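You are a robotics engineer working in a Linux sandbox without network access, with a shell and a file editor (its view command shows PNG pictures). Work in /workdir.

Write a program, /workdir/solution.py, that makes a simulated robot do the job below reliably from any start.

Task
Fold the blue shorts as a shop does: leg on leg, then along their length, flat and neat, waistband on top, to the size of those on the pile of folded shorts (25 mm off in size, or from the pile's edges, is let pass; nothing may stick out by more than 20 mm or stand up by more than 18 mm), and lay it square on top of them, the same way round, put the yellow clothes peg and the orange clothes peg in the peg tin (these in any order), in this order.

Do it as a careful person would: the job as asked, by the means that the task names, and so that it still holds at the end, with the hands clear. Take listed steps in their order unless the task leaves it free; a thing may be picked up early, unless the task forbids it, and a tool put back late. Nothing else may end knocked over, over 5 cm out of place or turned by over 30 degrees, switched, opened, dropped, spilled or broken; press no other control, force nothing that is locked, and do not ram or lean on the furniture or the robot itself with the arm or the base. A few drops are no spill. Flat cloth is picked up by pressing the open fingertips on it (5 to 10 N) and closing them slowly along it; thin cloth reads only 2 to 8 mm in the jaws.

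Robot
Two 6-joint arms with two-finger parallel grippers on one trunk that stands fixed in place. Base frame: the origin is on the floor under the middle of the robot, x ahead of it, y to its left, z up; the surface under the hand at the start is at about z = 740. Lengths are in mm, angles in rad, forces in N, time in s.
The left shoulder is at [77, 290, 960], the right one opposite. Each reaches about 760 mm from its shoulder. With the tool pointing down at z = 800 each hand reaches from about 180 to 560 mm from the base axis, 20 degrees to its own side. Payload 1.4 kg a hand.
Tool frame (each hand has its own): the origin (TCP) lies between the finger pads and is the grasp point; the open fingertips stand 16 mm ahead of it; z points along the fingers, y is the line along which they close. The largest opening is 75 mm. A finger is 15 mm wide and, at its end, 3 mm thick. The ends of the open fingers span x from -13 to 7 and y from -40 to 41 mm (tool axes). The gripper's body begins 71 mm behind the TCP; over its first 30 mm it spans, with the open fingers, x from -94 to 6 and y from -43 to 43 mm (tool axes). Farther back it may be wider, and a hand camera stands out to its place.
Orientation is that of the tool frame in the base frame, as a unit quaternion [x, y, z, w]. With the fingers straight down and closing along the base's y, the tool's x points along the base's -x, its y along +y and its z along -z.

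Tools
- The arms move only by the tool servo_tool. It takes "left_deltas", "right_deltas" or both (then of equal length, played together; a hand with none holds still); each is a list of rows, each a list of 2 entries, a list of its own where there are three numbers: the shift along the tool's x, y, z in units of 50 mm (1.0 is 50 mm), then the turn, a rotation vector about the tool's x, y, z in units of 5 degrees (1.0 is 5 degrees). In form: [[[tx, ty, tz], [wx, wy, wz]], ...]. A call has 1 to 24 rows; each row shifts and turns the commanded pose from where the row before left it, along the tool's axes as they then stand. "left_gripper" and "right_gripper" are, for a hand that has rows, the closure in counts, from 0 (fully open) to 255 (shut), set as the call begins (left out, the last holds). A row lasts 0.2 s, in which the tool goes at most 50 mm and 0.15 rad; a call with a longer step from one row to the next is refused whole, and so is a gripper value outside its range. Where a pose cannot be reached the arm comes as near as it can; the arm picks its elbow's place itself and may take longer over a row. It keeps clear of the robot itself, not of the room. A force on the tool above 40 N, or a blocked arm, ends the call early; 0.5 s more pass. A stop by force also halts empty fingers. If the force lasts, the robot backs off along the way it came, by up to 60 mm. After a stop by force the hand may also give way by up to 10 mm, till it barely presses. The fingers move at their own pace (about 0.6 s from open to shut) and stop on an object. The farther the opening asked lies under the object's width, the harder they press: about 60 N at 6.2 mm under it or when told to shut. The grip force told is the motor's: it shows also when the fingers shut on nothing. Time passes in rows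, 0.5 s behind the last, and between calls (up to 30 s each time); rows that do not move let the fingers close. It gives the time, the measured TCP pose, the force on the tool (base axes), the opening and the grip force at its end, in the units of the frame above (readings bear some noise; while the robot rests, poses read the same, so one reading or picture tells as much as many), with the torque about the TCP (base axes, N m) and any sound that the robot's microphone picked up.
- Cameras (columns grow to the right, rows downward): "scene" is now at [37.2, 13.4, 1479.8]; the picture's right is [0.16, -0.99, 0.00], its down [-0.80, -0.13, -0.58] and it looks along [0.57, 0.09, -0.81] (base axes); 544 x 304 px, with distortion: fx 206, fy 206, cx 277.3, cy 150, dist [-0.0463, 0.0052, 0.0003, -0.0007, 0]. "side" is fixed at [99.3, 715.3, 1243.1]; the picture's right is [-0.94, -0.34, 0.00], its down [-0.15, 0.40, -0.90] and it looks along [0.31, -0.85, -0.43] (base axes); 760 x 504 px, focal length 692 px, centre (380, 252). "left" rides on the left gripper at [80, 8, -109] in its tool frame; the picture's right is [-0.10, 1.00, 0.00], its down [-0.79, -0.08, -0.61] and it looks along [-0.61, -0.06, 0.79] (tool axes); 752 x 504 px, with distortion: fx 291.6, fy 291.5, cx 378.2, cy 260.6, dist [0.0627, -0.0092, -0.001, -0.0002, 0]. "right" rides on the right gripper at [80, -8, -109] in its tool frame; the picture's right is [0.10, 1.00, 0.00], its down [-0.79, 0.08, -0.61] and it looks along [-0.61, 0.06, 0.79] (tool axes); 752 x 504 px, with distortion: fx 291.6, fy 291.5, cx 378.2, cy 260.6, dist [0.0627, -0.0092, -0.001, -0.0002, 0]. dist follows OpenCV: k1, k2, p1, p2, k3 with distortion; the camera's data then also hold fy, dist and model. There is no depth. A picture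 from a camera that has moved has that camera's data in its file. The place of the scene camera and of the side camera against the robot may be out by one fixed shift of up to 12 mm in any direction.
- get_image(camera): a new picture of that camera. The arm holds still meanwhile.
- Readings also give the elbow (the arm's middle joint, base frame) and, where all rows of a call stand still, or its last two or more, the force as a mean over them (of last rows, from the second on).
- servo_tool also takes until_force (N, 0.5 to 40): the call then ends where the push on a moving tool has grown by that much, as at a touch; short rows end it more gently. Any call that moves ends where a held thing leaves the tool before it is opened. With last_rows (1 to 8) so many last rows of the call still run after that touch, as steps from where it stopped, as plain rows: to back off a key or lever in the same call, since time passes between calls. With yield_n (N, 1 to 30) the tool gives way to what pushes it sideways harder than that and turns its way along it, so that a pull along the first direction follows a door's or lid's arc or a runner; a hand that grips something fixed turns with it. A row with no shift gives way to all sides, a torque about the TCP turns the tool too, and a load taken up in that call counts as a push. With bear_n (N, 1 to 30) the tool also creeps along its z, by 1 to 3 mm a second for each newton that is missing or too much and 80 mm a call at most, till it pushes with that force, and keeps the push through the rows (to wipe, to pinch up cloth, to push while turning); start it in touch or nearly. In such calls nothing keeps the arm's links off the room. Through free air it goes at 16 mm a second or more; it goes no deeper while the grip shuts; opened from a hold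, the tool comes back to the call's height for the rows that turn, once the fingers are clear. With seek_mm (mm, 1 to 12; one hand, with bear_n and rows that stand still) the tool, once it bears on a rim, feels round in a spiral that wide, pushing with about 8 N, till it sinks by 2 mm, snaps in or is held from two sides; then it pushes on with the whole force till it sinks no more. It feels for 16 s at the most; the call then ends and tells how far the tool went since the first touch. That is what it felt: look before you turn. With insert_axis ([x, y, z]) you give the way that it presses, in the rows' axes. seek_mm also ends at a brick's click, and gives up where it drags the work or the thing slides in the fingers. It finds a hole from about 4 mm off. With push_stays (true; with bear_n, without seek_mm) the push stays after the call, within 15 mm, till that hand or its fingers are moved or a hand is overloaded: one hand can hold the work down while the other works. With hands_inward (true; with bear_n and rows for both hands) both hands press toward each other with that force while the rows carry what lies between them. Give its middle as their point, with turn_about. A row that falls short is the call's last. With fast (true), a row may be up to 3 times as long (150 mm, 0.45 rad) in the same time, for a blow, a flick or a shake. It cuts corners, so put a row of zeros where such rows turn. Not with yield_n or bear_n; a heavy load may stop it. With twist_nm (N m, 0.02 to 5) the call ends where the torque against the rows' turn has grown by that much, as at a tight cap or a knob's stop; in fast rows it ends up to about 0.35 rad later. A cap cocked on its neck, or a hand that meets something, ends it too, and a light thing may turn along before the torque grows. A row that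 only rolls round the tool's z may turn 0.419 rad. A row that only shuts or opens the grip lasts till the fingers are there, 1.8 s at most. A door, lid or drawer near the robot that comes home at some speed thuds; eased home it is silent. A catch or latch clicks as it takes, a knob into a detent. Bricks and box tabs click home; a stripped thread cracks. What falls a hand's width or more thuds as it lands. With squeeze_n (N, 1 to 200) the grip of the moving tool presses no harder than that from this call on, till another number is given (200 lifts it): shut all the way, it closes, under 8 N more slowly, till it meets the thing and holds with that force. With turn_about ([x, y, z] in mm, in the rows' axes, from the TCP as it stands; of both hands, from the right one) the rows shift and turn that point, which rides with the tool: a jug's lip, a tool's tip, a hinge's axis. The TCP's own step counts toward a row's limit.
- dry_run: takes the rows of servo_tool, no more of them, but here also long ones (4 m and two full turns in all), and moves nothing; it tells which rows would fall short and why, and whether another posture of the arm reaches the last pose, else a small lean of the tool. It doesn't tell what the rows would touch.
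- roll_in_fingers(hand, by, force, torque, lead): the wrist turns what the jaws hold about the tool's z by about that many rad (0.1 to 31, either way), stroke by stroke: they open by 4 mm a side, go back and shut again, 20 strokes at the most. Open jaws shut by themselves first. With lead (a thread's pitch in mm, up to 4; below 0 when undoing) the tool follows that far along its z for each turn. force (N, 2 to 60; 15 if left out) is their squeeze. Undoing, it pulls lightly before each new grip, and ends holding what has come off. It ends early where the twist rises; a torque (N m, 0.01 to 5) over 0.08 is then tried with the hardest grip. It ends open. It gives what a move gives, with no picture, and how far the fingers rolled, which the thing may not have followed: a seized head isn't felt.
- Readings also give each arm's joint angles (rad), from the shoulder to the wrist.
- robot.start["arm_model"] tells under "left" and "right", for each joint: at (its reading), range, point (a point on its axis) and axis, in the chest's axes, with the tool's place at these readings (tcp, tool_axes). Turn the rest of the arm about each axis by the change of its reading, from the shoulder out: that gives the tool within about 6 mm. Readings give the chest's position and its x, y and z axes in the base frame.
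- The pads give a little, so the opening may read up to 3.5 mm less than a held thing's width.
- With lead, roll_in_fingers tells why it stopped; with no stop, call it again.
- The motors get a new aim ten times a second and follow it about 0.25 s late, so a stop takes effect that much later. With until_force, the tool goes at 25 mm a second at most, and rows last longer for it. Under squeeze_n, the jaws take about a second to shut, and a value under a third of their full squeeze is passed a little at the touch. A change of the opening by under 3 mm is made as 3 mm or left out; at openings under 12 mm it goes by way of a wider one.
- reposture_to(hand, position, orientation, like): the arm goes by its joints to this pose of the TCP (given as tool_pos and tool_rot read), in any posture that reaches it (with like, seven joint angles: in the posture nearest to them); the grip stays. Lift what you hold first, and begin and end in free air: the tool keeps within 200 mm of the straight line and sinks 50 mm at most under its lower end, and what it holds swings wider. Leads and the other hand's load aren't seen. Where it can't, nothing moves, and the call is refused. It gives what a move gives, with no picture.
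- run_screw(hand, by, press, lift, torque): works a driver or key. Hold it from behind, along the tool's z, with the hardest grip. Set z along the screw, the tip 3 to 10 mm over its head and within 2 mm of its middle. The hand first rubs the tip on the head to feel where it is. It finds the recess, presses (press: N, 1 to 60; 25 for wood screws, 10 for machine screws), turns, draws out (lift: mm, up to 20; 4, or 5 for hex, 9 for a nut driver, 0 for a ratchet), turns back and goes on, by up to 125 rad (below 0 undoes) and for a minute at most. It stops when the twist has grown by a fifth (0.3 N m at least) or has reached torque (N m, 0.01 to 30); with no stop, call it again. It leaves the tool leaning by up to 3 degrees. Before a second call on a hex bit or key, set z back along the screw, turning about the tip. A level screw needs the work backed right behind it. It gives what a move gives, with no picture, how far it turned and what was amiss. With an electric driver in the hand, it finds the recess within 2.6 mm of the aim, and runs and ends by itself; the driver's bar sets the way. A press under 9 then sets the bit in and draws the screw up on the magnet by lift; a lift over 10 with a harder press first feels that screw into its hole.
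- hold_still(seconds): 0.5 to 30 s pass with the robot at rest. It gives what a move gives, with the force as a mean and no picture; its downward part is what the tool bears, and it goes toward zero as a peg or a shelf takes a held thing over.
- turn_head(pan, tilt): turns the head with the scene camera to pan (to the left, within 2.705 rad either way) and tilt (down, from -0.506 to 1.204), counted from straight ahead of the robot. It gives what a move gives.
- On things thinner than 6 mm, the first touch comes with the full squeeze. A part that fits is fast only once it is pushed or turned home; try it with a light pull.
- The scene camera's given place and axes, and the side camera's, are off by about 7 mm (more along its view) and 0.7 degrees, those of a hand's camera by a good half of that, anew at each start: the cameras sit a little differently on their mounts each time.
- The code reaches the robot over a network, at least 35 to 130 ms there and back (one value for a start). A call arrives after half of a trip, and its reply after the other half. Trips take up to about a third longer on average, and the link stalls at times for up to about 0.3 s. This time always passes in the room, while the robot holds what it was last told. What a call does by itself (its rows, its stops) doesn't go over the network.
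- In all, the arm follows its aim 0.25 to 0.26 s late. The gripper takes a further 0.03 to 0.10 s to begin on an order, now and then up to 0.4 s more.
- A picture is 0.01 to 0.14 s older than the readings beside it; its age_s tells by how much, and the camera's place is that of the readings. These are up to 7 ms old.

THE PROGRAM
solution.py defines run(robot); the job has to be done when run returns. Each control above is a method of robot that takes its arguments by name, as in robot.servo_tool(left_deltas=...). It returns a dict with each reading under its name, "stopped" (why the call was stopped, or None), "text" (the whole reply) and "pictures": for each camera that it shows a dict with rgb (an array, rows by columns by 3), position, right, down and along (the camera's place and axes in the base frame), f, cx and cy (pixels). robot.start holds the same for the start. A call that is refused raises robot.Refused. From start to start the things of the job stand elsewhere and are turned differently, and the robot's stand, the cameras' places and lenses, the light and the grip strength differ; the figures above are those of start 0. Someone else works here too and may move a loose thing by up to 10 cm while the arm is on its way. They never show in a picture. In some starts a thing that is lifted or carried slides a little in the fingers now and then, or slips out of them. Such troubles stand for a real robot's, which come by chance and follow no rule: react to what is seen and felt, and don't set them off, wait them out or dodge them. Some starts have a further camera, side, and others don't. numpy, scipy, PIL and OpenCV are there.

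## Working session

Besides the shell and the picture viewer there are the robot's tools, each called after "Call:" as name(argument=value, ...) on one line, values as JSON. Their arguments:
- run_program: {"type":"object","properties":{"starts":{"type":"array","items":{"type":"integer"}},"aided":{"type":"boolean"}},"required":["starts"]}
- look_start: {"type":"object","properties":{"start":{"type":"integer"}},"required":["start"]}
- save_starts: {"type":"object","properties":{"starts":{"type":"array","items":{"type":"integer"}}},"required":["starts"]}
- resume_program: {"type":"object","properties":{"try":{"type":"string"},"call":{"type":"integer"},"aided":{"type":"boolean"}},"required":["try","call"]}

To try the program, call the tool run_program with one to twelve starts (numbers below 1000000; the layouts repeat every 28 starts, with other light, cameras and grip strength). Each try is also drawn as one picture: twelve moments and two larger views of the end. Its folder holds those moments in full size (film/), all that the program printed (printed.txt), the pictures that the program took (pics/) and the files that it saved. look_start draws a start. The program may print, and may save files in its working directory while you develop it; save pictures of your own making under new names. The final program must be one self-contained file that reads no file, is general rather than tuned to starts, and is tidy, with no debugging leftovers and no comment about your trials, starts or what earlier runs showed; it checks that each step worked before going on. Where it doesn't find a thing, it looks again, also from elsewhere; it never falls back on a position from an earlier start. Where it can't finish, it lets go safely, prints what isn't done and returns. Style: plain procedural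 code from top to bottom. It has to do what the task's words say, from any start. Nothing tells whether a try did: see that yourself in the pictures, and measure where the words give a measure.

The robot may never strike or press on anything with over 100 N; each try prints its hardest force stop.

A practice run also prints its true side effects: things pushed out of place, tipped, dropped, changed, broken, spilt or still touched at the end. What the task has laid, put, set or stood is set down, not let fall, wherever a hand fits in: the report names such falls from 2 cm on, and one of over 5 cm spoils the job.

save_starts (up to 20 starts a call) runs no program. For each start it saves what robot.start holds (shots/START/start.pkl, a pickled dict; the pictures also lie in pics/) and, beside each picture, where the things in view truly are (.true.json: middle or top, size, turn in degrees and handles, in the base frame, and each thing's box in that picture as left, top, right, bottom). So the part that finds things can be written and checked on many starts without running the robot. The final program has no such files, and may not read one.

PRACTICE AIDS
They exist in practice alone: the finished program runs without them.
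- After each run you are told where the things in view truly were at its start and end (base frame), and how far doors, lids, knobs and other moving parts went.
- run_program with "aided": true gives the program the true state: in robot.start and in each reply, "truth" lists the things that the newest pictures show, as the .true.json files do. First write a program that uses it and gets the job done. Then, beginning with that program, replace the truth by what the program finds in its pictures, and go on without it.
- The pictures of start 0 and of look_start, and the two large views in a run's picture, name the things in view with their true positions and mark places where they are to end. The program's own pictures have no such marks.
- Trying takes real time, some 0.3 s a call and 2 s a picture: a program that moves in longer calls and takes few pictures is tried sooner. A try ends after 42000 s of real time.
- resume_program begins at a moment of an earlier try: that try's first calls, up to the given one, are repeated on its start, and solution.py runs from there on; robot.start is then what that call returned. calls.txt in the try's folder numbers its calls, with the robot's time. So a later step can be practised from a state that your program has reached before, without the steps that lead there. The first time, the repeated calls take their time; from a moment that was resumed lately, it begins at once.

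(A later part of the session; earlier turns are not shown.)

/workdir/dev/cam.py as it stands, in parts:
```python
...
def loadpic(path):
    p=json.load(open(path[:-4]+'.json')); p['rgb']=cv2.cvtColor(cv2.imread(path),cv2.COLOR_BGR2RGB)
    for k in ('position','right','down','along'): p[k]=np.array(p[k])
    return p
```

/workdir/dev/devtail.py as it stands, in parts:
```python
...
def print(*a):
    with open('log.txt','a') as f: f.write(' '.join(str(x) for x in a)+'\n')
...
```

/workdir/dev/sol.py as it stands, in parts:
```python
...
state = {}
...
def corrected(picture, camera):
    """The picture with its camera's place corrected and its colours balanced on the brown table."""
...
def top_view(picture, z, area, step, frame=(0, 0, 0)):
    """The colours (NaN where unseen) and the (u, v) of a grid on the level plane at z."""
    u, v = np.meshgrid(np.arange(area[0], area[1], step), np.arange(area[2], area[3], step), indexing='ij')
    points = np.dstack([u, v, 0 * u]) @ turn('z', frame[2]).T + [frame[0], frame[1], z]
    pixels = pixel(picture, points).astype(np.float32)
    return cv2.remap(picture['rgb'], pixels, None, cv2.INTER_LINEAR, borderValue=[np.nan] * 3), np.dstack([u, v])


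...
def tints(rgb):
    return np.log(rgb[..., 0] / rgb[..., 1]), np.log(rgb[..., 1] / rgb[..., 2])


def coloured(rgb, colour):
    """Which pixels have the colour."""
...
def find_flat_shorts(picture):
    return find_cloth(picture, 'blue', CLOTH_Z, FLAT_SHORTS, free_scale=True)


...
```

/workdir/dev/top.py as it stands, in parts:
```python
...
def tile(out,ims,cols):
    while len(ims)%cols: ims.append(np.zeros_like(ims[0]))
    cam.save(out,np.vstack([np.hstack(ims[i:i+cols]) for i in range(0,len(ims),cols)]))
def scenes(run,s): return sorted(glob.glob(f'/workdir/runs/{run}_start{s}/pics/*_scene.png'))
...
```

Call:
run_program(starts=[144,148,155,163,143,150,151,156,149,146,142,166], aided=true)

```text
start 144: the program ran to its end; ended at 116 s after 106 calls; force stops 0; side effects: none; picture: runs/017_start144/film.png
truly, at the start (base frame, mm): blue shorts middle [453.0, 210.0, 743.0], its own corners (two of the hem, then the upper outer ends) [[215.0, -107.0, 746.0], [215.0, 527.0, 746.0], [695.0, 408.0, 747.0], [694.0, 15.0, 750.0]], the middle of its top edge [695.0, 210.0, 743.0], 100% lying open; yellow clothes peg middle [272.0, -158.0, 748.0], turned 1.0 degrees; peg tin top [261.0, -343.0, 744.0], turned -100.0 degrees; orange clothes peg middle [240.0, -222.0, 748.0], turned -7.0 degrees; peg tin middle [261.0, -343.0, 765.0], turned -100.0 degrees; folded red shorts middle [507.0, -280.0, 764.0], turned -92.0 degrees; folded beige shorts middle [501.0, -274.0, 748.0], turned -94.0 degrees; red stopper middle [343.0, -495.0, 785.0], turned -90.0 degrees; green stopper middle [395.0, -495.0, 785.0], turned -90.0 degrees; mustard lid middle [456.0, -495.0, 774.0], turned -90.0 degrees; cruet post middle [515.0, -495.0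, 806.0], turned -90.0 degrees
truly, at the end (base frame, mm): blue shorts middle [493.0, -256.0, 783.0], its own corners (two of the hem, then the upper outer ends) [[549.0, -425.0, 774.0], [527.0, -408.0, 774.0], [642.0, -321.0, 790.0], [655.0, -323.0, 776.0]], the middle of its top edge [656.0, -133.0, 788.0], 30% lying open; yellow clothes peg middle [262.0, -362.0, 752.0], turned -1.0 degrees; peg tin top [269.0, -348.0, 744.0], turned -104.0 degrees; orange clothes peg middle [267.0, -334.0, 752.0], turned -8.0 degrees; red stopper middle [343.0, -495.0, 785.0], turned -90.0 degrees; green stopper middle [395.0, -495.0, 785.0], turned -90.0 degrees; mustard pot middle [335.0, -605.0, 762.0], turned -90.0 degrees; blue liner middle [335.0, -685.0, 767.0], turned -90.0 degrees; peg tin middle [269.0, -348.0, 765.0], turned -104.0 degrees; mustard lid middle [456.0, -495.0, 774.0], turned -90.0 degrees; cruet post middle [515.0, -495.0, 806.0], turned -90.0 degrees; gallery plate middle [475.0, -632.0, 748.0], turned -90.0 degrees

start 148: the program ran to its end; ended at 135 s after 121 calls; force stops 0; side effects: none; picture: runs/017_start148/film.png
truly, at the start (base frame, mm): blue shorts middle [403.0, 210.0, 743.0], its own corners (two of the hem, then the upper outer ends) [[165.0, -107.0, 746.0], [165.0, 527.0, 746.0], [645.0, 408.0, 747.0], [644.0, 15.0, 750.0]], the middle of its top edge [645.0, 210.0, 743.0], 100% lying open; yellow clothes peg middle [211.0, -161.0, 748.0], turned 6.0 degrees; peg tin top [229.0, -360.0, 744.0], turned -89.0 degrees; orange clothes peg middle [258.0, -270.0, 748.0], turned 8.0 degrees; peg tin middle [229.0, -360.0, 765.0], turned -89.0 degrees; folded red shorts middle [482.0, -279.0, 764.0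], turned -91.0 degrees; folded beige shorts middle [476.0, -274.0, 748.0], turned -94.0 degrees; red stopper middle [293.0, -495.0, 785.0], turned -90.0 degrees; green stopper middle [345.0, -495.0, 785.0], turned -90.0 degrees; mustard lid middle [406.0, -495.0, 774.0], turned -90.0 degrees; cruet post middle [465.0, -495.0, 806.0], turned -90.0 degrees; mustard pot middle [285.0, -605.0, 762.0], turned -90.0 degrees
truly, at the end (base frame, mm): blue shorts middle [465.0, -267.0, 782.0], its own corners (two of the hem, then the upper outer ends) [[534.0, -450.0, 768.0], [518.0, -400.0, 779.0], [599.0, -316.0, 801.0], [618.0, -333.0, 783.0]], the middle of its top edge [613.0, -140.0, 789.0], 31% lying open; yellow clothes peg middle [234.0, -381.0, 752.0], turned 2.0 degrees; peg tin top [240.0, -369.0, 744.0], turned -87.0 degrees; orange clothes peg middle [238.0, -359.0, 753.0], turned 10.0 degrees; red stopper middle [293.0, -495.0, 785.0], turned -90.0 degrees; green stopper middle [345.0, -495.0, 785.0], turned -90.0 degrees; mustard pot middle [285.0, -605.0, 762.0], turned -90.0 degrees; mustard lid middle [406.0, -495.0, 774.0], turned -90.0 degrees; blue liner middle [285.0, -685.0, 767.0], turned -90.0 degrees; peg tin middle [240.0, -369.0, 765.0], turned -87.0 degrees; cruet post middle [465.0, -495.0, 806.0], turned -90.0 degrees; gallery plate middle [425.0, -632.0, 748.0], turned -90.0 degrees; folded red shorts middle [483.0, -280.0, 764.0], turned -91.0 degrees; cruet base middle [400.0, -840.0, 768.0], turned -90.0 degrees

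start 155: the program ran to its end; ended at 360 s after 365 calls; force stops 0; side effects: orange peg was dropped, not set down; yellow peg was dropped, not set down; yellow clothes peg was let fall 10 cm into its place; orange clothes peg was let fall 13 cm into its place; picture: runs/017_start155/film.png
truly, at the start (base frame, mm): blue shorts middle [453.0, 210.0, 743.0], its own corners (two of the hem, then the upper outer ends) [[215.0, -107.0, 746.0], [215.0, 527.0, 746.0], [695.0, 408.0, 747.0], [694.0, 15.0, 750.0]], the middle of its top edge [695.0, 210.0, 743.0], 100% lying open; yellow clothes peg middle [283.0, -146.0, 748.0], turned 12.0 degrees; peg tin top [262.0, -349.0, 744.0], turned -106.0 degrees; orange clothes peg middle [248.0, -207.0, 748.0], turned -1.0 degrees; peg tin middle [262.0, -349.0, 765.0], turned -106.0 degrees; folded red shorts middle [509.0, -272.0, 764.0], turned -90.0 degrees; folded beige shorts middle [503.0, -266.0, 748.0], turned -93.0 degrees; red stopper middle [343.0, -495.0, 785.0], turned -90.0 degrees; green stopper middle [395.0, -495.0, 785.0], turned -90.0 degrees; mustard lid middle [456.0, -495.0, 774.0], turned -90.0 degrees; cruet post middle [515.0, -495.0, 806.0], turned -90.0 degrees; mustard pot middle [335.0, -605.0, 762.0], turned -90.0 degrees
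truly, at the end (base frame, mm): blue shorts middle [626.0, -368.0, 769.0], its own corners (two of the hem, then the upper outer ends) [[589.0, -496.0, 742.0], [548.0, -427.0, 741.0], [755.0, -320.0, 749.0], [749.0, -341.0, 743.0]], the middle of its top edge [720.0, -194.0, 755.0], 17% lying open; yellow clothes peg middle [288.0, -595.0, 748.0], turned 33.0 degrees; peg tin top [262.0, -349.0, 744.0], turned -106.0 degrees; orange clothes peg middle [264.0, -501.0, 749.0], turned -135.0 degrees; red stopper middle [343.0, -495.0, 785.0], turned -90.0 degrees; green stopper middle [395.0, -495.0, 785.0], turned -90.0 degrees; mustard pot middle [335.0, -605.0, 762.0], turned -90.0 degrees; peg tin middle [262.0, -349.0, 765.0], turned -106.0 degrees; blue liner middle [335.0, -685.0, 767.0], turned -90.0 degrees; mustard lid middle [456.0, -495.0, 774.0], turned -90.0 degrees; cruet post middle [515.0, -495.0, 806.0], turned -90.0 degrees; gallery plate middle [475.0, -632.0, 748.0], turned -90.0 degrees

start 163: the program ran to its end; ended at 121 s after 115 calls; force stops 0; side effects: none; picture: runs/017_start163/film.png
truly, at the start (base frame, mm): blue shorts middle [453.0, 260.0, 743.0], its own corners (two of the hem, then the upper outer ends) [[215.0, -57.0, 746.0], [215.0, 577.0, 746.0], [695.0, 458.0, 747.0], [694.0, 65.0, 750.0]], the middle of its top edge [695.0, 260.0, 743.0], 100% lying open; yellow clothes peg middle [313.0, -75.0, 748.0], turned -7.0 degrees; peg tin top [247.0, -277.0, 744.0], turned -85.0 degrees; orange clothes peg middle [245.0, -159.0, 748.0], turned -74.0 degrees; peg tin middle [247.0, -277.0, 765.0], turned -85.0 degrees; folded red shorts middle [519.0, -234.0, 764.0], turned -87.0 degrees; folded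 beige shorts middle [513.0, -229.0, 748.0], turned -90.0 degrees; red stopper middle [343.0, -445.0, 785.0], turned -90.0 degrees; green stopper middle [395.0, -445.0, 785.0], turned -90.0 degrees; mustard lid middle [456.0, -445.0, 774.0], turned -90.0 degrees; cruet post middle [515.0, -445.0, 806.0], turned -90.0 degrees; mustard pot middle [335.0, -555.0, 762.0], turned -90.0 degrees
truly, at the end (base frame, mm): blue shorts middle [515.0, -224.0, 783.0], its own corners (two of the hem, then the upper outer ends) [[581.0, -398.0, 754.0], [559.0, -317.0, 774.0], [658.0, -253.0, 800.0], [676.0, -282.0, 774.0]], the middle of its top edge [660.0, -88.0, 779.0], 31% lying open; yellow clothes peg middle [248.0, -301.0, 752.0], turned -8.0 degrees; peg tin top [256.0, -286.0, 744.0], turned -88.0 degrees; orange clothes peg middle [254.0, -276.0, 753.0], turned -1.0 degrees; red stopper middle [343.0, -445.0, 785.0], turned -90.0 degrees; mustard pot middle [335.0, -555.0, 762.0], turned -90.0 degrees; blue liner middle [335.0, -635.0, 767.0], turned -90.0 degrees; green stopper middle [395.0, -445.0, 785.0], turned -90.0 degrees; mustard lid middle [456.0, -445.0, 774.0], turned -90.0 degrees; peg tin middle [256.0, -286.0, 765.0], turned -88.0 degrees; cruet post middle [515.0, -445.0, 806.0], turned -90.0 degrees; gallery plate middle [475.0, -582.0, 748.0], turned -90.0 degrees; cruet base middle [450.0, -790.0, 768.0], turned -90.0 degrees

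start 143: the program ran to its end; ended at 120 s after 110 calls; force stops 1, the hardest at 62 N; side effects: none; picture: runs/017_start143/film.png
truly, at the start (base frame, mm): blue shorts middle [503.0, 210.0, 743.0], its own corners (two of the hem, then the upper outer ends) [[265.0, -107.0, 746.0], [265.0, 527.0, 746.0], [745.0, 408.0, 747.0], [744.0, 15.0, 750.0]], the middle of its top edge [745.0, 210.0, 743.0], 100% lying open; yellow clothes peg middle [245.0, -189.0, 748.0], turned 70.0 degrees; peg tin top [403.0, -329.0, 744.0], turned -86.0 degrees; orange clothes peg middle [386.0, -197.0, 748.0], turned 7.0 degrees; peg tin middle [403.0, -329.0, 765.0], turned -86.0 degrees; red stopper middle [393.0, -495.0, 785.0], turned -90.0 degrees; green stopper middle [445.0, -495.0, 785.0], turned -90.0 degrees; folded red shorts middle [640.0, -256.0, 764.0], turned -87.0 degrees; folded beige shorts middle [633.0, -250.0, 748.0], turned -90.0 degrees; mustard lid middle [506.0, -495.0, 774.0], turned -90.0 degrees
truly, at the end (base frame, mm): blue shorts middle [632.0, -244.0, 783.0], its own corners (two of the hem, then the upper outer ends) [[696.0, -421.0, 771.0], [678.0, -337.0, 773.0], [763.0, -293.0, 805.0], [787.0, -305.0, 777.0]], the middle of its top edge [773.0, -124.0, 792.0], 30% lying open; yellow clothes peg middle [382.0, -329.0, 753.0], turned -18.0 degrees; peg tin top [378.0, -320.0, 744.0], turned -106.0 degrees; orange clothes peg middle [378.0, -300.0, 753.0], turned -2.0 degrees; red stopper middle [393.0, -495.0, 785.0], turned -90.0 degrees; green stopper middle [445.0, -495.0, 785.0], turned -90.0 degrees; mustard pot middle [385.0, -605.0, 762.0], turned -90.0 degrees; blue liner middle [385.0, -685.0,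 767.0], turned -90.0 degrees; peg tin middle [378.0, -320.0, 765.0], turned -106.0 degrees; mustard lid middle [506.0, -495.0, 774.0], turned -90.0 degrees; cruet post middle [565.0, -495.0, 806.0], turned -90.0 degrees; gallery plate middle [525.0, -632.0, 748.0], turned -90.0 degrees

start 150: the program ran to its end; ended at 123 s after 118 calls; force stops 0; side effects: none; picture: runs/017_start150/film.png
truly, at the start (base frame, mm): blue shorts middle [553.0, 160.0, 743.0], its own corners (two of the hem, then the upper outer ends) [[315.0, -157.0, 746.0], [315.0, 477.0, 746.0], [795.0, 358.0, 747.0], [794.0, -35.0, 750.0]], the middle of its top edge [795.0, 160.0, 743.0], 100% lying open; yellow clothes peg middle [377.0, -183.0, 748.0], turned 7.0 degrees; peg tin top [443.0, -288.0, 744.0], turned -108.0 degrees; orange clothes peg middle [320.0, -256.0, 748.0], turned 3.0 degrees; peg tin middle [443.0, -288.0, 765.0], turned -108.0 degrees; red stopper middle [443.0, -545.0, 785.0], turned -90.0 degrees; green stopper middle [495.0, -545.0, 785.0], turned -90.0 degrees; folded red shorts middle [683.0, -305.0, 764.0], turned -87.0 degrees; folded beige shorts middle [677.0, -300.0, 748.0], turned -89.0 degrees; mustard lid middle [556.0, -545.0, 774.0], turned -90.0 degrees
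truly, at the end (base frame, mm): blue shorts middle [680.0, -282.0, 782.0], its own corners (two of the hem, then the upper outer ends) [[726.0, -449.0, 774.0], [676.0, -407.0, 773.0], [840.0, -330.0, 784.0], [851.0, -336.0, 755.0]], the middle of its top edge [841.0, -148.0, 783.0], 31% lying open; yellow clothes peg middle [443.0, -299.0, 753.0], turned 5.0 degrees; peg tin top [441.0, -292.0, 744.0], turned -105.0 degrees; orange clothes peg middle [435.0, -275.0, 752.0], turned 5.0 degrees; red stopper middle [443.0, -545.0, 785.0], turned -90.0 degrees; mustard pot middle [435.0, -655.0, 762.0], turned -90.0 degrees; green stopper middle [495.0, -545.0, 785.0], turned -90.0 degrees; blue liner middle [435.0, -735.0, 767.0], turned -90.0 degrees; mustard lid middle [556.0, -545.0, 774.0], turned -90.0 degrees; peg tin middle [441.0, -292.0, 765.0], turned -105.0 degrees

start 151: the program ran to its end; ended at 121 s after 110 calls; force stops 0; side effects: yellow clothes peg was let fall 3 cm into its place; picture: runs/017_start151/film.png
truly, at the start (base frame, mm): blue shorts middle [553.0, 160.0, 743.0], its own corners (two of the hem, then the upper outer ends) [[315.0, -157.0, 746.0], [315.0, 477.0, 746.0], [795.0, 358.0, 747.0], [794.0, -35.0, 750.0]], the middle of its top edge [795.0, 160.0, 743.0], 100% lying open; yellow clothes peg middle [382.0, -192.0, 748.0], turned -15.0 degrees; peg tin top [405.0, -388.0, 744.0], turned -102.0 degrees; orange clothes peg middle [402.0, -269.0, 748.0], turned 25.0 degrees; peg tin middle [405.0, -388.0, 765.0], turned -102.0 degrees; red stopper middle [443.0, -545.0, 785.0], turned -90.0 degrees; green stopper middle [495.0, -545.0, 785.0], turned -90.0 degrees; folded red shorts middle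 [659.0, -338.0, 764.0], turned -93.0 degrees; folded beige shorts middle [653.0, -332.0, 748.0], turned -95.0 degrees
truly, at the end (base frame, mm): blue shorts middle [654.0, -321.0, 781.0], its own corners (two of the hem, then the upper outer ends) [[676.0, -506.0, 765.0], [640.0, -457.0, 773.0], [799.0, -376.0, 787.0], [821.0, -378.0, 768.0]], the middle of its top edge [813.0, -191.0, 787.0], 32% lying open; yellow clothes peg middle [403.0, -393.0, 752.0], turned 4.0 degrees; peg tin top [399.0, -389.0, 744.0], turned -103.0 degrees; orange clothes peg middle [398.0, -374.0, 753.0], turned 12.0 degrees; red stopper middle [443.0, -545.0, 785.0], turned -90.0 degrees; peg tin middle [399.0, -389.0, 765.0], turned -103.0 degrees; green stopper middle [495.0, -545.0, 785.0], turned -90.0 degrees; mustard pot middle [435.0, -655.0, 762.0], turned -90.0 degrees; blue liner middle [435.0, -735.0, 767.0], turned -90.0 degrees; mustard lid middle [556.0, -545.0, 774.0], turned -90.0 degrees; cruet post middle [615.0, -545.0, 806.0], turned -90.0 degrees

start 156: the program ran to its end; ended at 123 s after 115 calls; force stops 0; side effects: none; picture: runs/017_start156/film.png
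truly, at the start (base frame, mm): blue shorts middle [553.0, 210.0, 743.0], its own corners (two of the hem, then the upper outer ends) [[315.0, -107.0, 746.0], [315.0, 527.0, 746.0], [795.0, 408.0, 747.0], [794.0, 15.0, 750.0]], the middle of its top edge [795.0, 210.0, 743.0], 100% lying open; yellow clothes peg middle [346.0, -133.0, 748.0], turned -8.0 degrees; peg tin top [423.0, -335.0, 744.0], turned -122.0 degrees; orange clothes peg middle [451.0, -217.0, 748.0], turned 26.0 degrees; peg tin middle [423.0, -335.0, 765.0], turned -122.0 degrees; red stopper middle [443.0, -495.0, 785.0], turned -90.0 degrees; folded red shorts middle [669.0, -263.0, 764.0], turned -93.0 degrees; folded beige shorts middle [664.0, -257.0, 748.0], turned -95.0 degrees; green stopper middle [495.0, -495.0, 785.0], turned -90.0 degrees; mustard lid middle [556.0, -495.0, 774.0], turned -90.0 degrees; cruet post middle [615.0, -495.0, 806.0], turned -90.0 degrees
truly, at the end (base frame, mm): blue shorts middle [660.0, -241.0, 781.0], its own corners (two of the hem, then the upper outer ends) [[717.0, -420.0, 773.0], [672.0, -376.0, 773.0], [796.0, -312.0, 791.0], [814.0, -312.0, 778.0]], the middle of its top edge [822.0, -127.0, 793.0], 30% lying open; yellow clothes peg middle [422.0, -336.0, 752.0], turned 0.0 degrees; peg tin top [424.0, -333.0, 744.0], turned -101.0 degrees; orange clothes peg middle [423.0, -315.0, 753.0], turned 2.0 degrees; red stopper middle [443.0, -495.0, 785.0], turned -90.0 degrees; mustard pot middle [435.0, -605.0, 762.0], turned -90.0 degrees; green stopper middle [495.0, -495.0, 785.0], turned -90.0 degrees; peg tin middle [424.0, -333.0, 765.0], turned -101.0 degrees; blue liner middle [435.0, -685.0, 767.0], turned -90.0 degrees; mustard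 lid middle [556.0, -495.0, 774.0], turned -90.0 degrees; cruet post middle [615.0, -495.0, 806.0], turned -90.0 degrees

start 149: the program ran to its end; ended at 242 s after 217 calls; force stops 0; side effects: orange peg was dropped, not set down; orange clothes peg was let fall 11 cm into its place; picture: runs/017_start149/film.png
truly, at the start (base frame, mm): blue shorts middle [453.0, 210.0, 743.0], its own corners (two of the hem, then the upper outer ends) [[215.0, -107.0, 746.0], [215.0, 527.0, 746.0], [695.0, 408.0, 747.0], [694.0, 15.0, 750.0]], the middle of its top edge [695.0, 210.0, 743.0], 100% lying open; yellow clothes peg middle [256.0, -135.0, 748.0], turned -13.0 degrees; peg tin top [344.0, -357.0, 744.0], turned -104.0 degrees; orange clothes peg middle [363.0, -168.0, 748.0], turned 34.0 degrees; peg tin middle [344.0, -357.0, 765.0], turned -104.0 degrees; folded red shorts middle [614.0, -248.0, 764.0], turned -88.0 degrees; folded beige shorts middle [607.0, -243.0, 748.0], turned -90.0 degrees; red stopper middle [343.0, -495.0, 785.0], turned -90.0 degrees; green stopper middle [395.0, -495.0, 785.0], turned -90.0 degrees; mustard lid middle [456.0, -495.0, 774.0], turned -90.0 degrees; cruet post middle [515.0, -495.0, 806.0], turned -90.0 degrees
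truly, at the end (base frame, mm): blue shorts middle [668.0, -272.0, 779.0], its own corners (two of the hem, then the upper outer ends) [[812.0, -359.0, 742.0], [708.0, -400.0, 753.0], [815.0, -192.0, 750.0], [817.0, -203.0, 741.0]], the middle of its top edge [701.0, -62.0, 777.0], 30% lying open; yellow clothes peg middle [303.0, -374.0, 752.0], turned 4.0 degrees; peg tin top [310.0, -362.0, 744.0], turned -125.0 degrees; orange clothes peg middle [297.0, -707.0, 748.0], turned -106.0 degrees; red stopper middle [343.0, -495.0, 785.0], turned -90.0 degrees; green stopper middle [395.0, -495.0, 785.0], turned -90.0 degrees; mustard pot middle [335.0, -605.0, 762.0], turned -90.0 degrees; blue liner middle [335.0, -685.0, 767.0], turned -90.0 degrees; peg tin middle [310.0, -362.0, 765.0], turned -125.0 degrees; mustard lid middle [456.0, -495.0, 774.0], turned -90.0 degrees; cruet post middle [515.0, -495.0, 806.0], turned -90.0 degrees; gallery plate middle [475.0, -632.0, 748.0], turned -90.0 degrees

start 146: the program ran to its end; ended at 133 s after 116 calls; force stops 0; side effects: none; picture: runs/017_start146/film.png
truly, at the start (base frame, mm): blue shorts middle [553.0, 210.0, 743.0], its own corners (two of the hem, then the upper outer ends) [[315.0, -107.0, 746.0], [315.0, 527.0, 746.0], [795.0, 408.0, 747.0], [794.0, 15.0, 750.0]], the middle of its top edge [795.0, 210.0, 743.0], 100% lying open; yellow clothes peg middle [296.0, -163.0, 748.0], turned 95.0 degrees; peg tin top [358.0, -329.0, 744.0], turned -77.0 degrees; orange clothes peg middle [389.0, -164.0, 748.0], turned 31.0 degrees; peg tin middle [358.0, -329.0, 765.0], turned -77.0 degrees; folded red shorts middle [622.0, -274.0, 764.0], turned -87.0 degrees; folded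 beige shorts middle [615.0, -268.0, 748.0], turned -90.0 degrees; red stopper middle [443.0, -495.0, 785.0], turned -90.0 degrees; green stopper middle [495.0, -495.0, 785.0], turned -90.0 degrees; mustard lid middle [556.0, -495.0, 774.0], turned -90.0 degrees; cruet post middle [615.0, -495.0, 806.0], turned -90.0 degrees; mustard pot middle [435.0, -605.0, 762.0], turned -90.0 degrees
truly, at the end (base frame, mm): blue shorts middle [609.0, -247.0, 782.0], its own corners (two of the hem, then the upper outer ends) [[685.0, -416.0, 773.0], [642.0, -386.0, 773.0], [761.0, -288.0, 789.0], [775.0, -287.0, 775.0]], the middle of its top edge [750.0, -100.0, 785.0], 31% lying open; yellow clothes peg middle [376.0, -351.0, 752.0], turned 179.0 degrees; peg tin top [369.0, -338.0, 744.0], turned -82.0 degrees; orange clothes peg middle [371.0, -331.0, 753.0], turned -1.0 degrees; red stopper middle [443.0, -495.0, 785.0], turned -90.0 degrees; mustard pot middle [435.0, -605.0, 762.0], turned -90.0 degrees; peg tin middle [369.0, -338.0, 765.0], turned -82.0 degrees; green stopper middle [495.0, -495.0, 785.0], turned -90.0 degrees; blue liner middle [435.0, -685.0, 767.0], turned -90.0 degrees; mustard lid middle [556.0, -495.0, 774.0], turned -90.0 degrees; cruet post middle [615.0, -495.0, 806.0], turned -90.0 degrees

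start 142: the program ran to its end; ended at 123 s after 111 calls; force stops 1, the hardest at 78 N; side effects: none; picture: runs/017_start142/film.png
truly, at the start (base frame, mm): blue shorts middle [503.0, 310.0, 743.0], its own corners (two of the hem, then the upper outer ends) [[265.0, -7.0, 746.0], [265.0, 627.0, 746.0], [745.0, 508.0, 747.0], [744.0, 115.0, 750.0]], the middle of its top edge [745.0, 310.0, 743.0], 100% lying open; yellow clothes peg middle [286.0, -30.0, 748.0], turned -8.0 degrees; peg tin top [351.0, -243.0, 744.0], turned -67.0 degrees; orange clothes peg middle [262.0, -114.0, 748.0], turned -134.0 degrees; peg tin middle [351.0, -243.0, 765.0], turned -67.0 degrees; folded red shorts middle [589.0, -171.0, 764.0], turned -85.0 degrees; red stopper middle [393.0, -395.0, 785.0], turned -90.0 degrees; folded beige shorts middle [583.0, -166.0, 748.0], turned -88.0 degrees; green stopper middle [445.0, -395.0, 785.0], turned -90.0 degrees; mustard lid middle [506.0, -395.0, 774.0], turned -90.0 degrees; cruet post middle [565.0, -395.0, 806.0], turned -90.0 degrees; mustard pot middle [385.0, -505.0, 762.0], turned -90.0 degrees
truly, at the end (base frame, mm): blue shorts middle [571.0, -143.0, 781.0], its own corners (two of the hem, then the upper outer ends) [[634.0, -321.0, 780.0], [629.0, -314.0, 774.0], [735.0, -184.0, 785.0], [751.0, -160.0, 773.0]], the middle of its top edge [714.0, 6.0, 795.0], 32% lying open; yellow clothes peg middle [351.0, -260.0, 752.0], turned -1.0 degrees; peg tin top [350.0, -243.0, 744.0], turned -71.0 degrees; orange clothes peg middle [353.0, -231.0, 752.0], turned 176.0 degrees; mustard pot middle [385.0, -505.0, 762.0], turned -90.0 degrees; blue liner middle [385.0, -585.0, 767.0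], turned -90.0 degrees; red stopper middle [393.0, -395.0, 785.0], turned -90.0 degrees; green stopper middle [445.0, -395.0, 785.0], turned -90.0 degrees; mustard lid middle [506.0, -395.0, 774.0], turned -90.0 degrees; peg tin middle [350.0, -243.0, 765.0], turned -71.0 degrees; gallery plate middle [525.0, -532.0, 748.0], turned -90.0 degrees; cruet post middle [565.0, -395.0, 806.0], turned -90.0 degrees; cruet base middle [500.0, -740.0, 768.0], turned -90.0 degrees

start 166: the program ran to its end; ended at 139 s after 126 calls; force stops 0; side effects: none; picture: runs/017_start166/film.png
truly, at the start (base frame, mm): blue shorts middle [553.0, 160.0, 743.0], its own corners (two of the hem, then the upper outer ends) [[315.0, -157.0, 746.0], [315.0, 477.0, 746.0], [795.0, 358.0, 747.0], [794.0, -35.0, 750.0]], the middle of its top edge [795.0, 160.0, 743.0], 100% lying open; yellow clothes peg middle [354.0, -192.0, 748.0], turned 18.0 degrees; peg tin top [383.0, -371.0, 744.0], turned -91.0 degrees; orange clothes peg middle [316.0, -262.0, 748.0], turned -164.0 degrees; peg tin middle [383.0, -371.0, 765.0], turned -91.0 degrees; folded red shorts middle [614.0, -321.0, 764.0], turned -91.0 degrees; folded beige shorts middle [608.0, -315.0, 748.0], turned -93.0 degrees
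truly, at the end (base frame, mm): blue shorts middle [608.0, -300.0, 781.0], its own corners (two of the hem, then the upper outer ends) [[644.0, -493.0, 767.0], [638.0, -449.0, 782.0], [757.0, -355.0, 788.0], [770.0, -367.0, 772.0]], the middle of its top edge [769.0, -175.0, 784.0], 32% lying open; yellow clothes peg middle [384.0, -382.0, 752.0], turned -3.0 degrees; peg tin top [389.0, -373.0, 744.0], turned -91.0 degrees; orange clothes peg middle [395.0, -362.0, 753.0], turned 176.0 degrees; red stopper middle [443.0, -545.0, 785.0], turned -90.0 degrees; peg tin middle [389.0, -373.0, 765.0], turned -91.0 degrees; green stopper middle [495.0, -545.0, 785.0], turned -90.0 degrees; mustard pot middle [435.0, -655.0, 762.0], turned -90.0 degrees; blue liner middle [435.0, -735.0, 767.0], turned -90.0 degrees; mustard lid middle [556.0, -545.0, 774.0], turned -90.0 degrees
```

```bash
cd /workdir/runs; for s in 155 149; do echo == $s; cut -c1-700 017_start$s/log.txt | grep -v '^  locate\|mount' | head -34; done
```

```text
== 155
   ?? [[23.46, 0.02], [52.27, 0.1]] time_s: 8.6 / left_tool_pos: [602.7, 386.9, 761.3] / left_tool_rot: [-0.004, 0.963, 0.035, 0.266] / left_wrist_force: [-9.7, -1.2, 5.6] / left_torque: [-0.19, 0.1, -0.01] / left_grip_width: 75.0 / left_gripper_force: 0.0 / left_joint angles: [-0.15, 0.979, 0.0, 1.318, 0.3, 1.564, -0.138] / left_elbow: [295.9, 336.0, 1106.8] / right_tool_pos: [613.7, 58.6, 781.8] / right_tool_rot: [0.003, 0.863, 0.261, 0.432] / right_wrist_force: [-9.1, -5.0, 9.5] / right_torque: [-0.26, 0.09, -0.12] / right_grip_width: 74.9 / right_gripper_force: 0.0 / right_joint angles: [0.541, 1.129, 0.0, 1.272, -0.318, 1.573, 0.548] / right_elbow: [281.9, -167.2, 1072.9] / left joints 
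press t=9 | l [610 388 749] d=[ 1  3 23] Fz=6 w=75.0 | r [624  65 775] d=[17  8 49] Fz=10 w=74.9
   ?? [[26.89, 0.06], [55.57, 0.13]] time_s: 9.8 / left_tool_pos: [648.2, 389.1, 762.0] / left_tool_rot: [-0.002, 0.959, 0.037, 0.283] / left_wrist_force: [-12.7, -0.6, 4.0] / left_torque: [-0.11, -0.1, -0.11] / left_grip_width: 74.9 / left_gripper_force: 0.0 / left_joint angles: [-0.141, 1.15, 0.0, 0.986, 0.426, 1.566, -0.138] / left_elbow: [318.1, 336.8, 1068.1] / right_tool_pos: [650.6, 65.9, 782.9] / right_tool_rot: [0.002, 0.856, 0.269, 0.441] / right_wrist_force: [-10.9, -5.1, 6.7] / right_torque: [-0.05, -0.07, -0.11] / right_grip_width: 74.9 / right_gripper_force: 0.0 / right_joint angles: [0.517, 1.274, 0.0, 0.984, -0.202, 1.546, 0.536] / right_elbow: [297.2, -165.1, 1037.2] / left 
   ?? [[26.79, 0.03], [53.65, 0.09]] time_s: 18.7 / left_tool_pos: [661.2, 396.9, 762.0] / left_tool_rot: [-0.002, 0.934, 0.051, 0.354] / left_wrist_force: [-10.3, -1.0, 6.8] / left_torque: [-0.26, 0.02, -0.08] / left_grip_width: 74.9 / left_gripper_force: 0.1 / left_joint angles: [-0.15, 1.094, 0.0, 1.175, 0.141, 1.569, -0.143] / left_elbow: [311.9, 338.2, 1080.8] / right_tool_pos: [664.3, 67.3, 782.1] / right_tool_rot: [0.0, 0.841, 0.268, 0.469] / right_wrist_force: [-6.0, -2.9, 6.9] / right_torque: [-0.2, 0.08, -0.08] / right_grip_width: 74.9 / right_gripper_force: 0.1 / right_joint angles: [0.515, 1.325, 0.0, 0.929, -0.253, 1.569, 0.517] / right_elbow: [300.0, -164.1, 1023.9] / left join
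press t=19 | l [670 398 752] d=[ 5  6 26] Fz=7 w=74.9 | r [675  74 776] d=[14 12 50] Fz=7 w=74.9
   ?? [[29.46, 0.06], [84.49, 0.17]] time_s: 19.9 / left_tool_pos: [696.6, 397.2, 762.9] / left_tool_rot: [0.0, 0.929, 0.052, 0.366] / left_wrist_force: [-13.6, -1.3, 3.9] / left_torque: [-0.07, -0.1, -0.13] / left_grip_width: 74.9 / left_gripper_force: 0.0 / left_joint angles: [-0.143, 1.248, 0.0, 0.869, 0.267, 1.569, -0.143] / left_elbow: [328.2, 338.0, 1043.9] / right_tool_pos: [699.4, 77.8, 809.7] / right_tool_rot: [-0.002, 0.82, 0.292, 0.493] / right_wrist_force: [-9.5, -4.5, 8.9] / right_torque: [-0.3, 0.41, -0.12] / right_grip_width: 74.9 / right_gripper_force: 0.2 / right_joint angles: [0.496, 1.503, 0.0, 0.506, -0.087, 1.532, 0.518] / right_elbow: [309.0, -165.1, 977.9] / left joint
   ?? [[10.32, 0.03], [78.44, 0.16]] time_s: 27.7 / left_tool_pos: [676.4, 399.8, 765.6] / left_tool_rot: [-0.004, 0.912, 0.059, 0.406] / left_wrist_force: [-10.5, -0.7, 2.2] / left_torque: [-0.04, 0.07, 0.03] / left_grip_width: 75.0 / left_gripper_force: 0.1 / left_joint angles: [-0.152, 1.091, 0.0, 1.236, -0.03, 1.569, -0.141] / left_elbow: [311.0, 338.1, 1082.1] / right_tool_pos: [704.7, 76.5, 833.3] / right_tool_rot: [-0.001, 0.824, 0.271, 0.497] / right_wrist_force: [-4.3, -2.2, 8.8] / right_torque: [-0.23, 0.08, -0.09] / right_grip_width: 74.9 / right_gripper_force: 0.0 / right_joint angles: [0.501, 1.548, 0.0, 0.302, 0.089, 1.573, 0.499] / right_elbow: [309.0, -163.9, 965.9] / left jo
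   !!  [[0.0, 0.0], [0.0, 0.0]]
press t=29 | l [696 401 755] d=[0 0 0] Fz=3 w=75.0 | r [708  78 784] d=[0 0 0] Fz=3 w=74.9
   !!  [[15.64, 0.04], [28.84, 0.02]]
   ?? [[8.02, 0.06], [47.87, 0.08]] time_s: 30.6 / left_tool_pos: [689.8, 396.9, 868.2] / left_tool_rot: [-0.001, 0.894, 0.062, 0.443] / left_wrist_force: [5.8, 1.2, -0.3] / left_torque: [-0.03, -0.04, 0.0] / left_grip_width: 75.0 / left_gripper_force: 0.0 / left_joint angles: [-0.143, 0.918, 0.0, 1.189, 0.11, 1.569, -0.141] / left_elbow: [287.1, 332.8, 1121.1] / right_tool_pos: [681.5, 65.6, 861.1] / right_tool_rot: [-0.002, 0.86, 0.245, 0.447] / right_wrist_force: [8.3, 4.8, -1.2] / right_torque: [-0.02, -0.02, 0.01] / right_grip_width: 75.0 / right_gripper_force: 0.0 / right_joint angles: [0.503, 1.333, 0.0, 0.525, 0.215, 1.571, 0.497] / right_elbow: [302.1, -166.9, 1021.7] / left joints 
   !!  [[16.43, 0.04], [0.0, 0.0]]
flat [308.6 238.7   0.5]
    true top 757.0 [[308, -102, 742], [310, 538, 727], [782, 408, 745], [777, 30, 749], [778, 218, 742]]
   ?? [[43.92, 0.04], [11.48, 0.05]] time_s: 47.2 / left_tool_pos: [311.7, 505.4, 756.1] / left_tool_rot: [0.711, -0.703, 0.033, 0.008] / left_wrist_force: [-11.3, -0.9, 29.9] / left_torque: [0.25, -0.4, 0.09] / left_grip_width: 39.7 / left_gripper_force: 0.0 / left_joint angles: [-0.813, 0.648, 0.0, 1.944, 0.569, 1.504, 0.77] / left_elbow: [183.0, 430.0, 1170.9] / right_tool_pos: [212.5, -517.4, 1023.3] / right_tool_rot: [-0.193, 0.979, 0.012, 0.071] / right_wrist_force: [0.1, -0.2, 2.1] / right_torque: [0.0, 0.11, -0.03] / right_grip_width: 75.0 / right_gripper_force: 0.0 / right_joint angles: [-0.888, -0.005, 0.0, 1.641, 1.461, 1.433, -1.274] / right_elbow: [72.0, -314.0, 1224.1] / left j
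press t=47 | l [314 516 759] d=[-30  -4  32] Fz=30 w=39.7
   ?? [[42.49, 0.04], [11.23, 0.05]] time_s: 52.8 / left_tool_pos: [313.7, 505.8, 756.1] / left_tool_rot: [0.711, -0.702, 0.036, 0.007] / left_wrist_force: [-9.4, 0.4, 28.3] / left_mean force: [-8.87, -0.54, 27.85] / left_torque: [0.2, -0.13, 0.04] / left_grip_width: 34.9 / left_gripper_force: 3.9 / left_joint angles: [-0.812, 0.649, 0.0, 1.941, 0.567, 1.499, 0.771] / left_elbow: [184.2, 430.0, 1170.1] / right_tool_pos: [212.5, -517.2, 1022.9] / right_tool_rot: [-0.193, 0.979, 0.013, 0.071] / right_wrist_force: [0.5, 1.0, 1.3] / right_mean force: [0.08, 0.23, 1.82] / right_torque: [0.02, 0.1, -0.06] / right_grip_width: 75.0 / right_gripper_force: 0.0 / right_joint angles: [-0.888, -0.005, 0.
pinch t=54 | l [332 522 759] d=[-12   1  32] Fz=27 w=2.4
EAR 2
down t=61 | l [345 -52 759] d=[-18  -2   0] Fz=2 w=2.2
    held top 767.0 [[-7, -330, 744], [43, -318, 764], [470, -158, 751], [466, -191, 749], [455, 4, 744]]
swept t=70 | l [277 -52 749] d=[-16   7 -22] Fz=-1 w=30.6
    ear top 765.0 [[-16, -327, 742], [3, -320, 756], [466, -163, 751], [461, -196, 749], [453, -1, 744]]
pile [ 382.  -134.4   -0.4] true [ 370. -114.    0.]
halved [287.5 199.6   2.6] scene err [ -4.2 -16.9  32.8]
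    true top 765.0 [[293, -109, 742], [312, -102, 756], [775, 55, 751], [770, 22, 749], [762, 217, 744]]
press t=85 | l [478 177 746] d=[-16  -9  22] Fz=17 w=75.0 | r [484 -34 741] d=[-28  24  17] Fz=6 w=74.9
pinch t=91 | l [495 172 746] d=[  1 -14  22] Fz=12 w=6.2 | r [492 -33 742] d=[-20  25  18] Fz=6 w=8.5
   ?? [[45.14, 0.08], [30.26, 0.1]] time_s: 94.8 / left_tool_pos: [441.8, 70.5, 1064.6] / left_tool_rot: [0.697, 0.582, 0.064, 0.414] / left_wrist_force: [-0.8, 1.4, -3.8] / left_torque: [0.01, 0.12, -0.06] / left_grip_width: 5.8 / left_gripper_force: 38.0 / left_joint angles: [0.593, 0.003, 0.0, 1.751, 0.525, 1.475, -1.112] / left_elbow: [76.9, 288.0, 1224.0] / right_tool_pos: [473.3, -126.1, 1092.6] / right_tool_rot: [0.674, -0.641, 0.201, -0.307] / right_wrist_force: [4.1, 3.2, 2.4] / right_torque: [0.08, 0.08, 0.03] / right_grip_width: 8.0 / right_gripper_force: 47.6 / right_joint angles: [0.571, 0.15, 0.0, 1.445, 0.824, 1.801, -1.138] / right_elbow: [110.1, -267.8, 1221.1] / left joints
hang t=95 | l [ 459   46 1055] d=[-28  -2 -35] Fz=-4 w=5.8 | r [ 496 -127 1058] d=[-17  20 -15] Fz=2 w=8.0
  grips [ -30.7 -234.4]
pile [ 381.5 -136.    -0.4] true [ 370. -114.    0.]
   ?? [[59.78, 0.14], [42.58, 0.16]] time_s: 96.9 / left_tool_pos: [437.4, -138.4, 1033.6] / left_tool_rot: [0.696, 0.298, 0.22, 0.615] / left_wrist_force: [-2.8, 4.7, -2.1] / left_torque: [0.07, 0.18, 0.03] / left_grip_width: 5.8 / left_gripper_force: 38.0 / left_joint angles: [0.979, 0.426, 0.0, 1.92, -0.627, 1.726, -1.489] / left_elbow: [132.0, 192.9, 1200.1] / right_tool_pos: [450.3, -348.9, 1073.0] / right_tool_rot: [-0.504, 0.574, -0.462, 0.45] / right_wrist_force: [1.8, 0.7, -0.2] / right_torque: [0.0, 0.11, 0.04] / right_grip_width: 7.8 / right_gripper_force: 47.9 / right_joint angles: [0.035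, -0.379, 0.0, 2.555, -0.438, 1.682, -1.497] / right_elbow: [-17.8, -302.9, 1204.9] / left jo
   ?? [[45.25, 0.08], [30.47, 0.11]] time_s: 98.1 / left_tool_pos: [439.5, -139.3, 1048.2] / left_tool_rot: [0.681, 0.288, 0.236, 0.63] / left_wrist_force: [-2.0, 3.8, -0.5] / left_mean force: [-2.16, 4.68, -1.08] / left_torque: [0.07, 0.24, -0.06] / left_grip_width: 5.8 / left_gripper_force: 38.2 / left_joint angles: [0.981, 0.426, 0.0, 1.915, -0.674, 1.738, -1.513] / left_elbow: [132.0, 192.9, 1200.1] / right_tool_pos: [453.3, -346.5, 1087.6] / right_tool_rot: [-0.494, 0.555, -0.475, 0.471] / right_wrist_force: [2.5, 1.9, 0.7] / right_mean force: [2.51, 2.0, 0.48] / right_torque: [-0.02, 0.19, -0.04] / right_grip_width: 7.8 / right_gripper_force: 46.8 / right_joint angles: [0.031, -0.379, 
== 149
press t=8 | l [643 375 739] d=[-1  5 13] Fz=5 w=74.9 | r [649  53 758] d=[ 4 10 32] Fz=8 w=74.9
press t=18 | l [667 380 739] d=[-1  6 13] Fz=3 w=74.9 | r [680  58 758] d=[ 5  8 32] Fz=7 w=74.9
press t=29 | l [682 381 738] d=[-3  5 12] Fz=4 w=74.9 | r [693  60 758] d=[ 4 10 32] Fz=7 w=74.9
   !!  [[16.25, 0.03], [29.16, 0.05]]
flat [285.  209.1   1.3]
    true top 756.0 [[276, -118, 742], [251, 527, 744], [730, 408, 745], [725, 19, 749], [730, 212, 742]]
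press t=48 | l [296 493 750] d=[-11   3  23] Fz=25 w=39.5
pinch t=51 | l [312 495 749] d=[ 5  5 22] Fz=21 w=4.2
EAR 0
down t=58 | l [332 -88 757] d=[4 2 9] Fz=5 w=4.2
    held top 766.0 [[8, -332, 743], [56, -334, 753], [474, -154, 751], [464, -182, 749], [454, 12, 744]]
swept t=60 | l [328 -89 756] d=[0 2 7] Fz=4 w=30.0
    ear top 764.0 [[10, -332, 743], [44, -332, 759], [474, -154, 752], [464, -182, 749], [454, 12, 743]]
pile [ 494.2 -118.5    1.6] true [469.6 -94.9   2. ]
halved [256.1 177.6   4.5] scene err [-17.6  -7.5  12.7]
    true top 764.0 [[273, -128, 743], [307, -127, 759], [738, 50, 752], [728, 22, 749], [718, 216, 743]]
press t=78 | l [448 162 751] d=[-5  4 27] Fz=15 w=74.5 | r [457 -62 747] d=[-23   2  23] Fz=9 w=74.9
pinch t=84 | l [462 150 750] d=[ 9 -7 26] Fz=10 w=7.2 | r [462 -58 747] d=[-17   6  23] Fz=7 w=5.3
pinch t=92 | r [468 -56 747] d=[-12   8  29] Fz=9 w=6.5
hang t=96 | l [ 439   26 1094] d=[-14  -4 -15] Fz=-4 w=6.5 | r [ 473 -168 1085] d=[-16  11  -7] Fz=2 w=6.1
  grips [ -31.6 -235.1]
pile [ 489.4 -124.2    2.5] true [469.6 -94.9   2. ]
sag t=100 | l [ 586 -142 1063] d=[ -9   5 -22] Fz=-0 w=6.5 | r [ 582 -350 1073] d=[-18   0 -12] Fz=2 w=6.1
sag t=106 | l [ 511 -144  803] d=[ -6   8 -22] Fz=-4 w=6.5 | r [ 506 -358  805] d=[-17  -2  -8] Fz=-3 w=6.1
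    REP top 828.0 [[160, -316, 774], [112, -301, 773], [289, -174, 791], [288, -187, 771], [284, 1, 777]]
        box [[-8, -274, 820], [160, -316, 774], [283, 5, 786], [6, -26, 806], [119, -137, 785]] 0.32 {}
Laid out: waistband at 272 (least 242), from 10 to -177.
sag t=111 | l [ 584 -146 1064] d=[-11   5 -21] Fz=-1 w=6.1 | r [ 578 -354 1060] d=[-22   0 -25] Fz=-2 w=6.1
sag t=117 | l [ 513 -144  803] d=[ -4   8 -20] Fz=-4 w=4.9 | r [ 506 -357  818] d=[-16  -1  -8] Fz=-4 w=4.9
    REP top 841.0 [[155, -323, 777], [128, -303, 773], [288, -183, 790], [291, -194, 771], [287, -5, 778]]
        box [[-7, -273, 832], [295, -191, 778], [288, -2, 788], [9, -26, 806], [120, -140, 785]] 0.32 {}
Laid out: waistband at 276 (least 256), from 4 to -182.
sag t=119 | l [ 512 -145  804] d=[1 8 1] Fz=0 w=4.9 | r [ 513 -364  797] d=[-16  -7   6] Fz=2 w=4.9
release t=121 | l [ 508 -150  800] d=[ 2  0 18] Fz=2 w=22.0 | r [ 519 -358  788] d=[-9 -4 11] Fz=2 w=21.7
```

```bash
cd /workdir/dev; python3 - <<'E'
import cam,glob,numpy as np,cv2,sol as S,top
S.state['camera error']={'scene':np.zeros(3)}
ims=[]
for s in (155,149,144,163):
    for f in top.scenes('017',s)[1:(4 if s in (155,149) else 2)]:
        p=S.corrected(cam.loadpic(f),'scene'); r=S.find_flat_shorts(p)
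        if r is None: print(s,None); continue
        fr=r[0]; rgb,_=S.top_view(p,740,(-16,-6,-280,280),2.0,fr); w,y=S.tints(rgb)
        print(s,f[-13:],fr.round(1),round(r[1],3),S.coloured(rgb,'table').mean().round(2),np.nanmedian(w).round(2),np.nanmedian(y).round(2),np.nanmedian(rgb,(0,1)).round())
        im=np.nan_to_num(S.top_view(p,742,(-80,560,-380,380),2.0,fr)[0])[::-1,::-1].clip(0,255).astype(np.uint8).copy()
        for u,v in S.FLAT_SHORTS: cv2.circle(im,(int((380-v*r[1])/2),int((560-u*r[1])/2)),2,(255,255,0),-1)
        ims.append(im)
top.tile('t',ims,4)
E
```

```text
155 003_scene.png [207.1 216.8   0.6] 0.983 0.16 0.29 0.24 [119.  90.  71.]
155 004_scene.png [207.1 216.9   0.6] 0.982 0.15 0.29 0.23 [119.  90.  72.]
155 012_scene.png [260.7 222.8   1.1] 0.963 0.22 0.29 0.23 [122.  93.  75.]
149 003_scene.png [ 2.387e+02  2.094e+02 -1.000e-01] 0.997 0.23 0.3 0.24 [124.  94.  75.]
149 004_scene.png [ 2.387e+02  2.094e+02 -1.000e-01] 0.997 0.23 0.3 0.24 [124.  94.  75.]
149 012_scene.png [266.7 204.4   1.5] 0.985 0.2 0.3 0.24 [126.  96.  77.]
144 003_scene.png [210.4 206.8  -0. ] 0.989 1.0 0.15 0.11 [102.  88.  78.]
163 003_scene.png [206.8 268.6   0.6] 1.013 1.0 0.15 0.11 [106.  91.  81.]
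```

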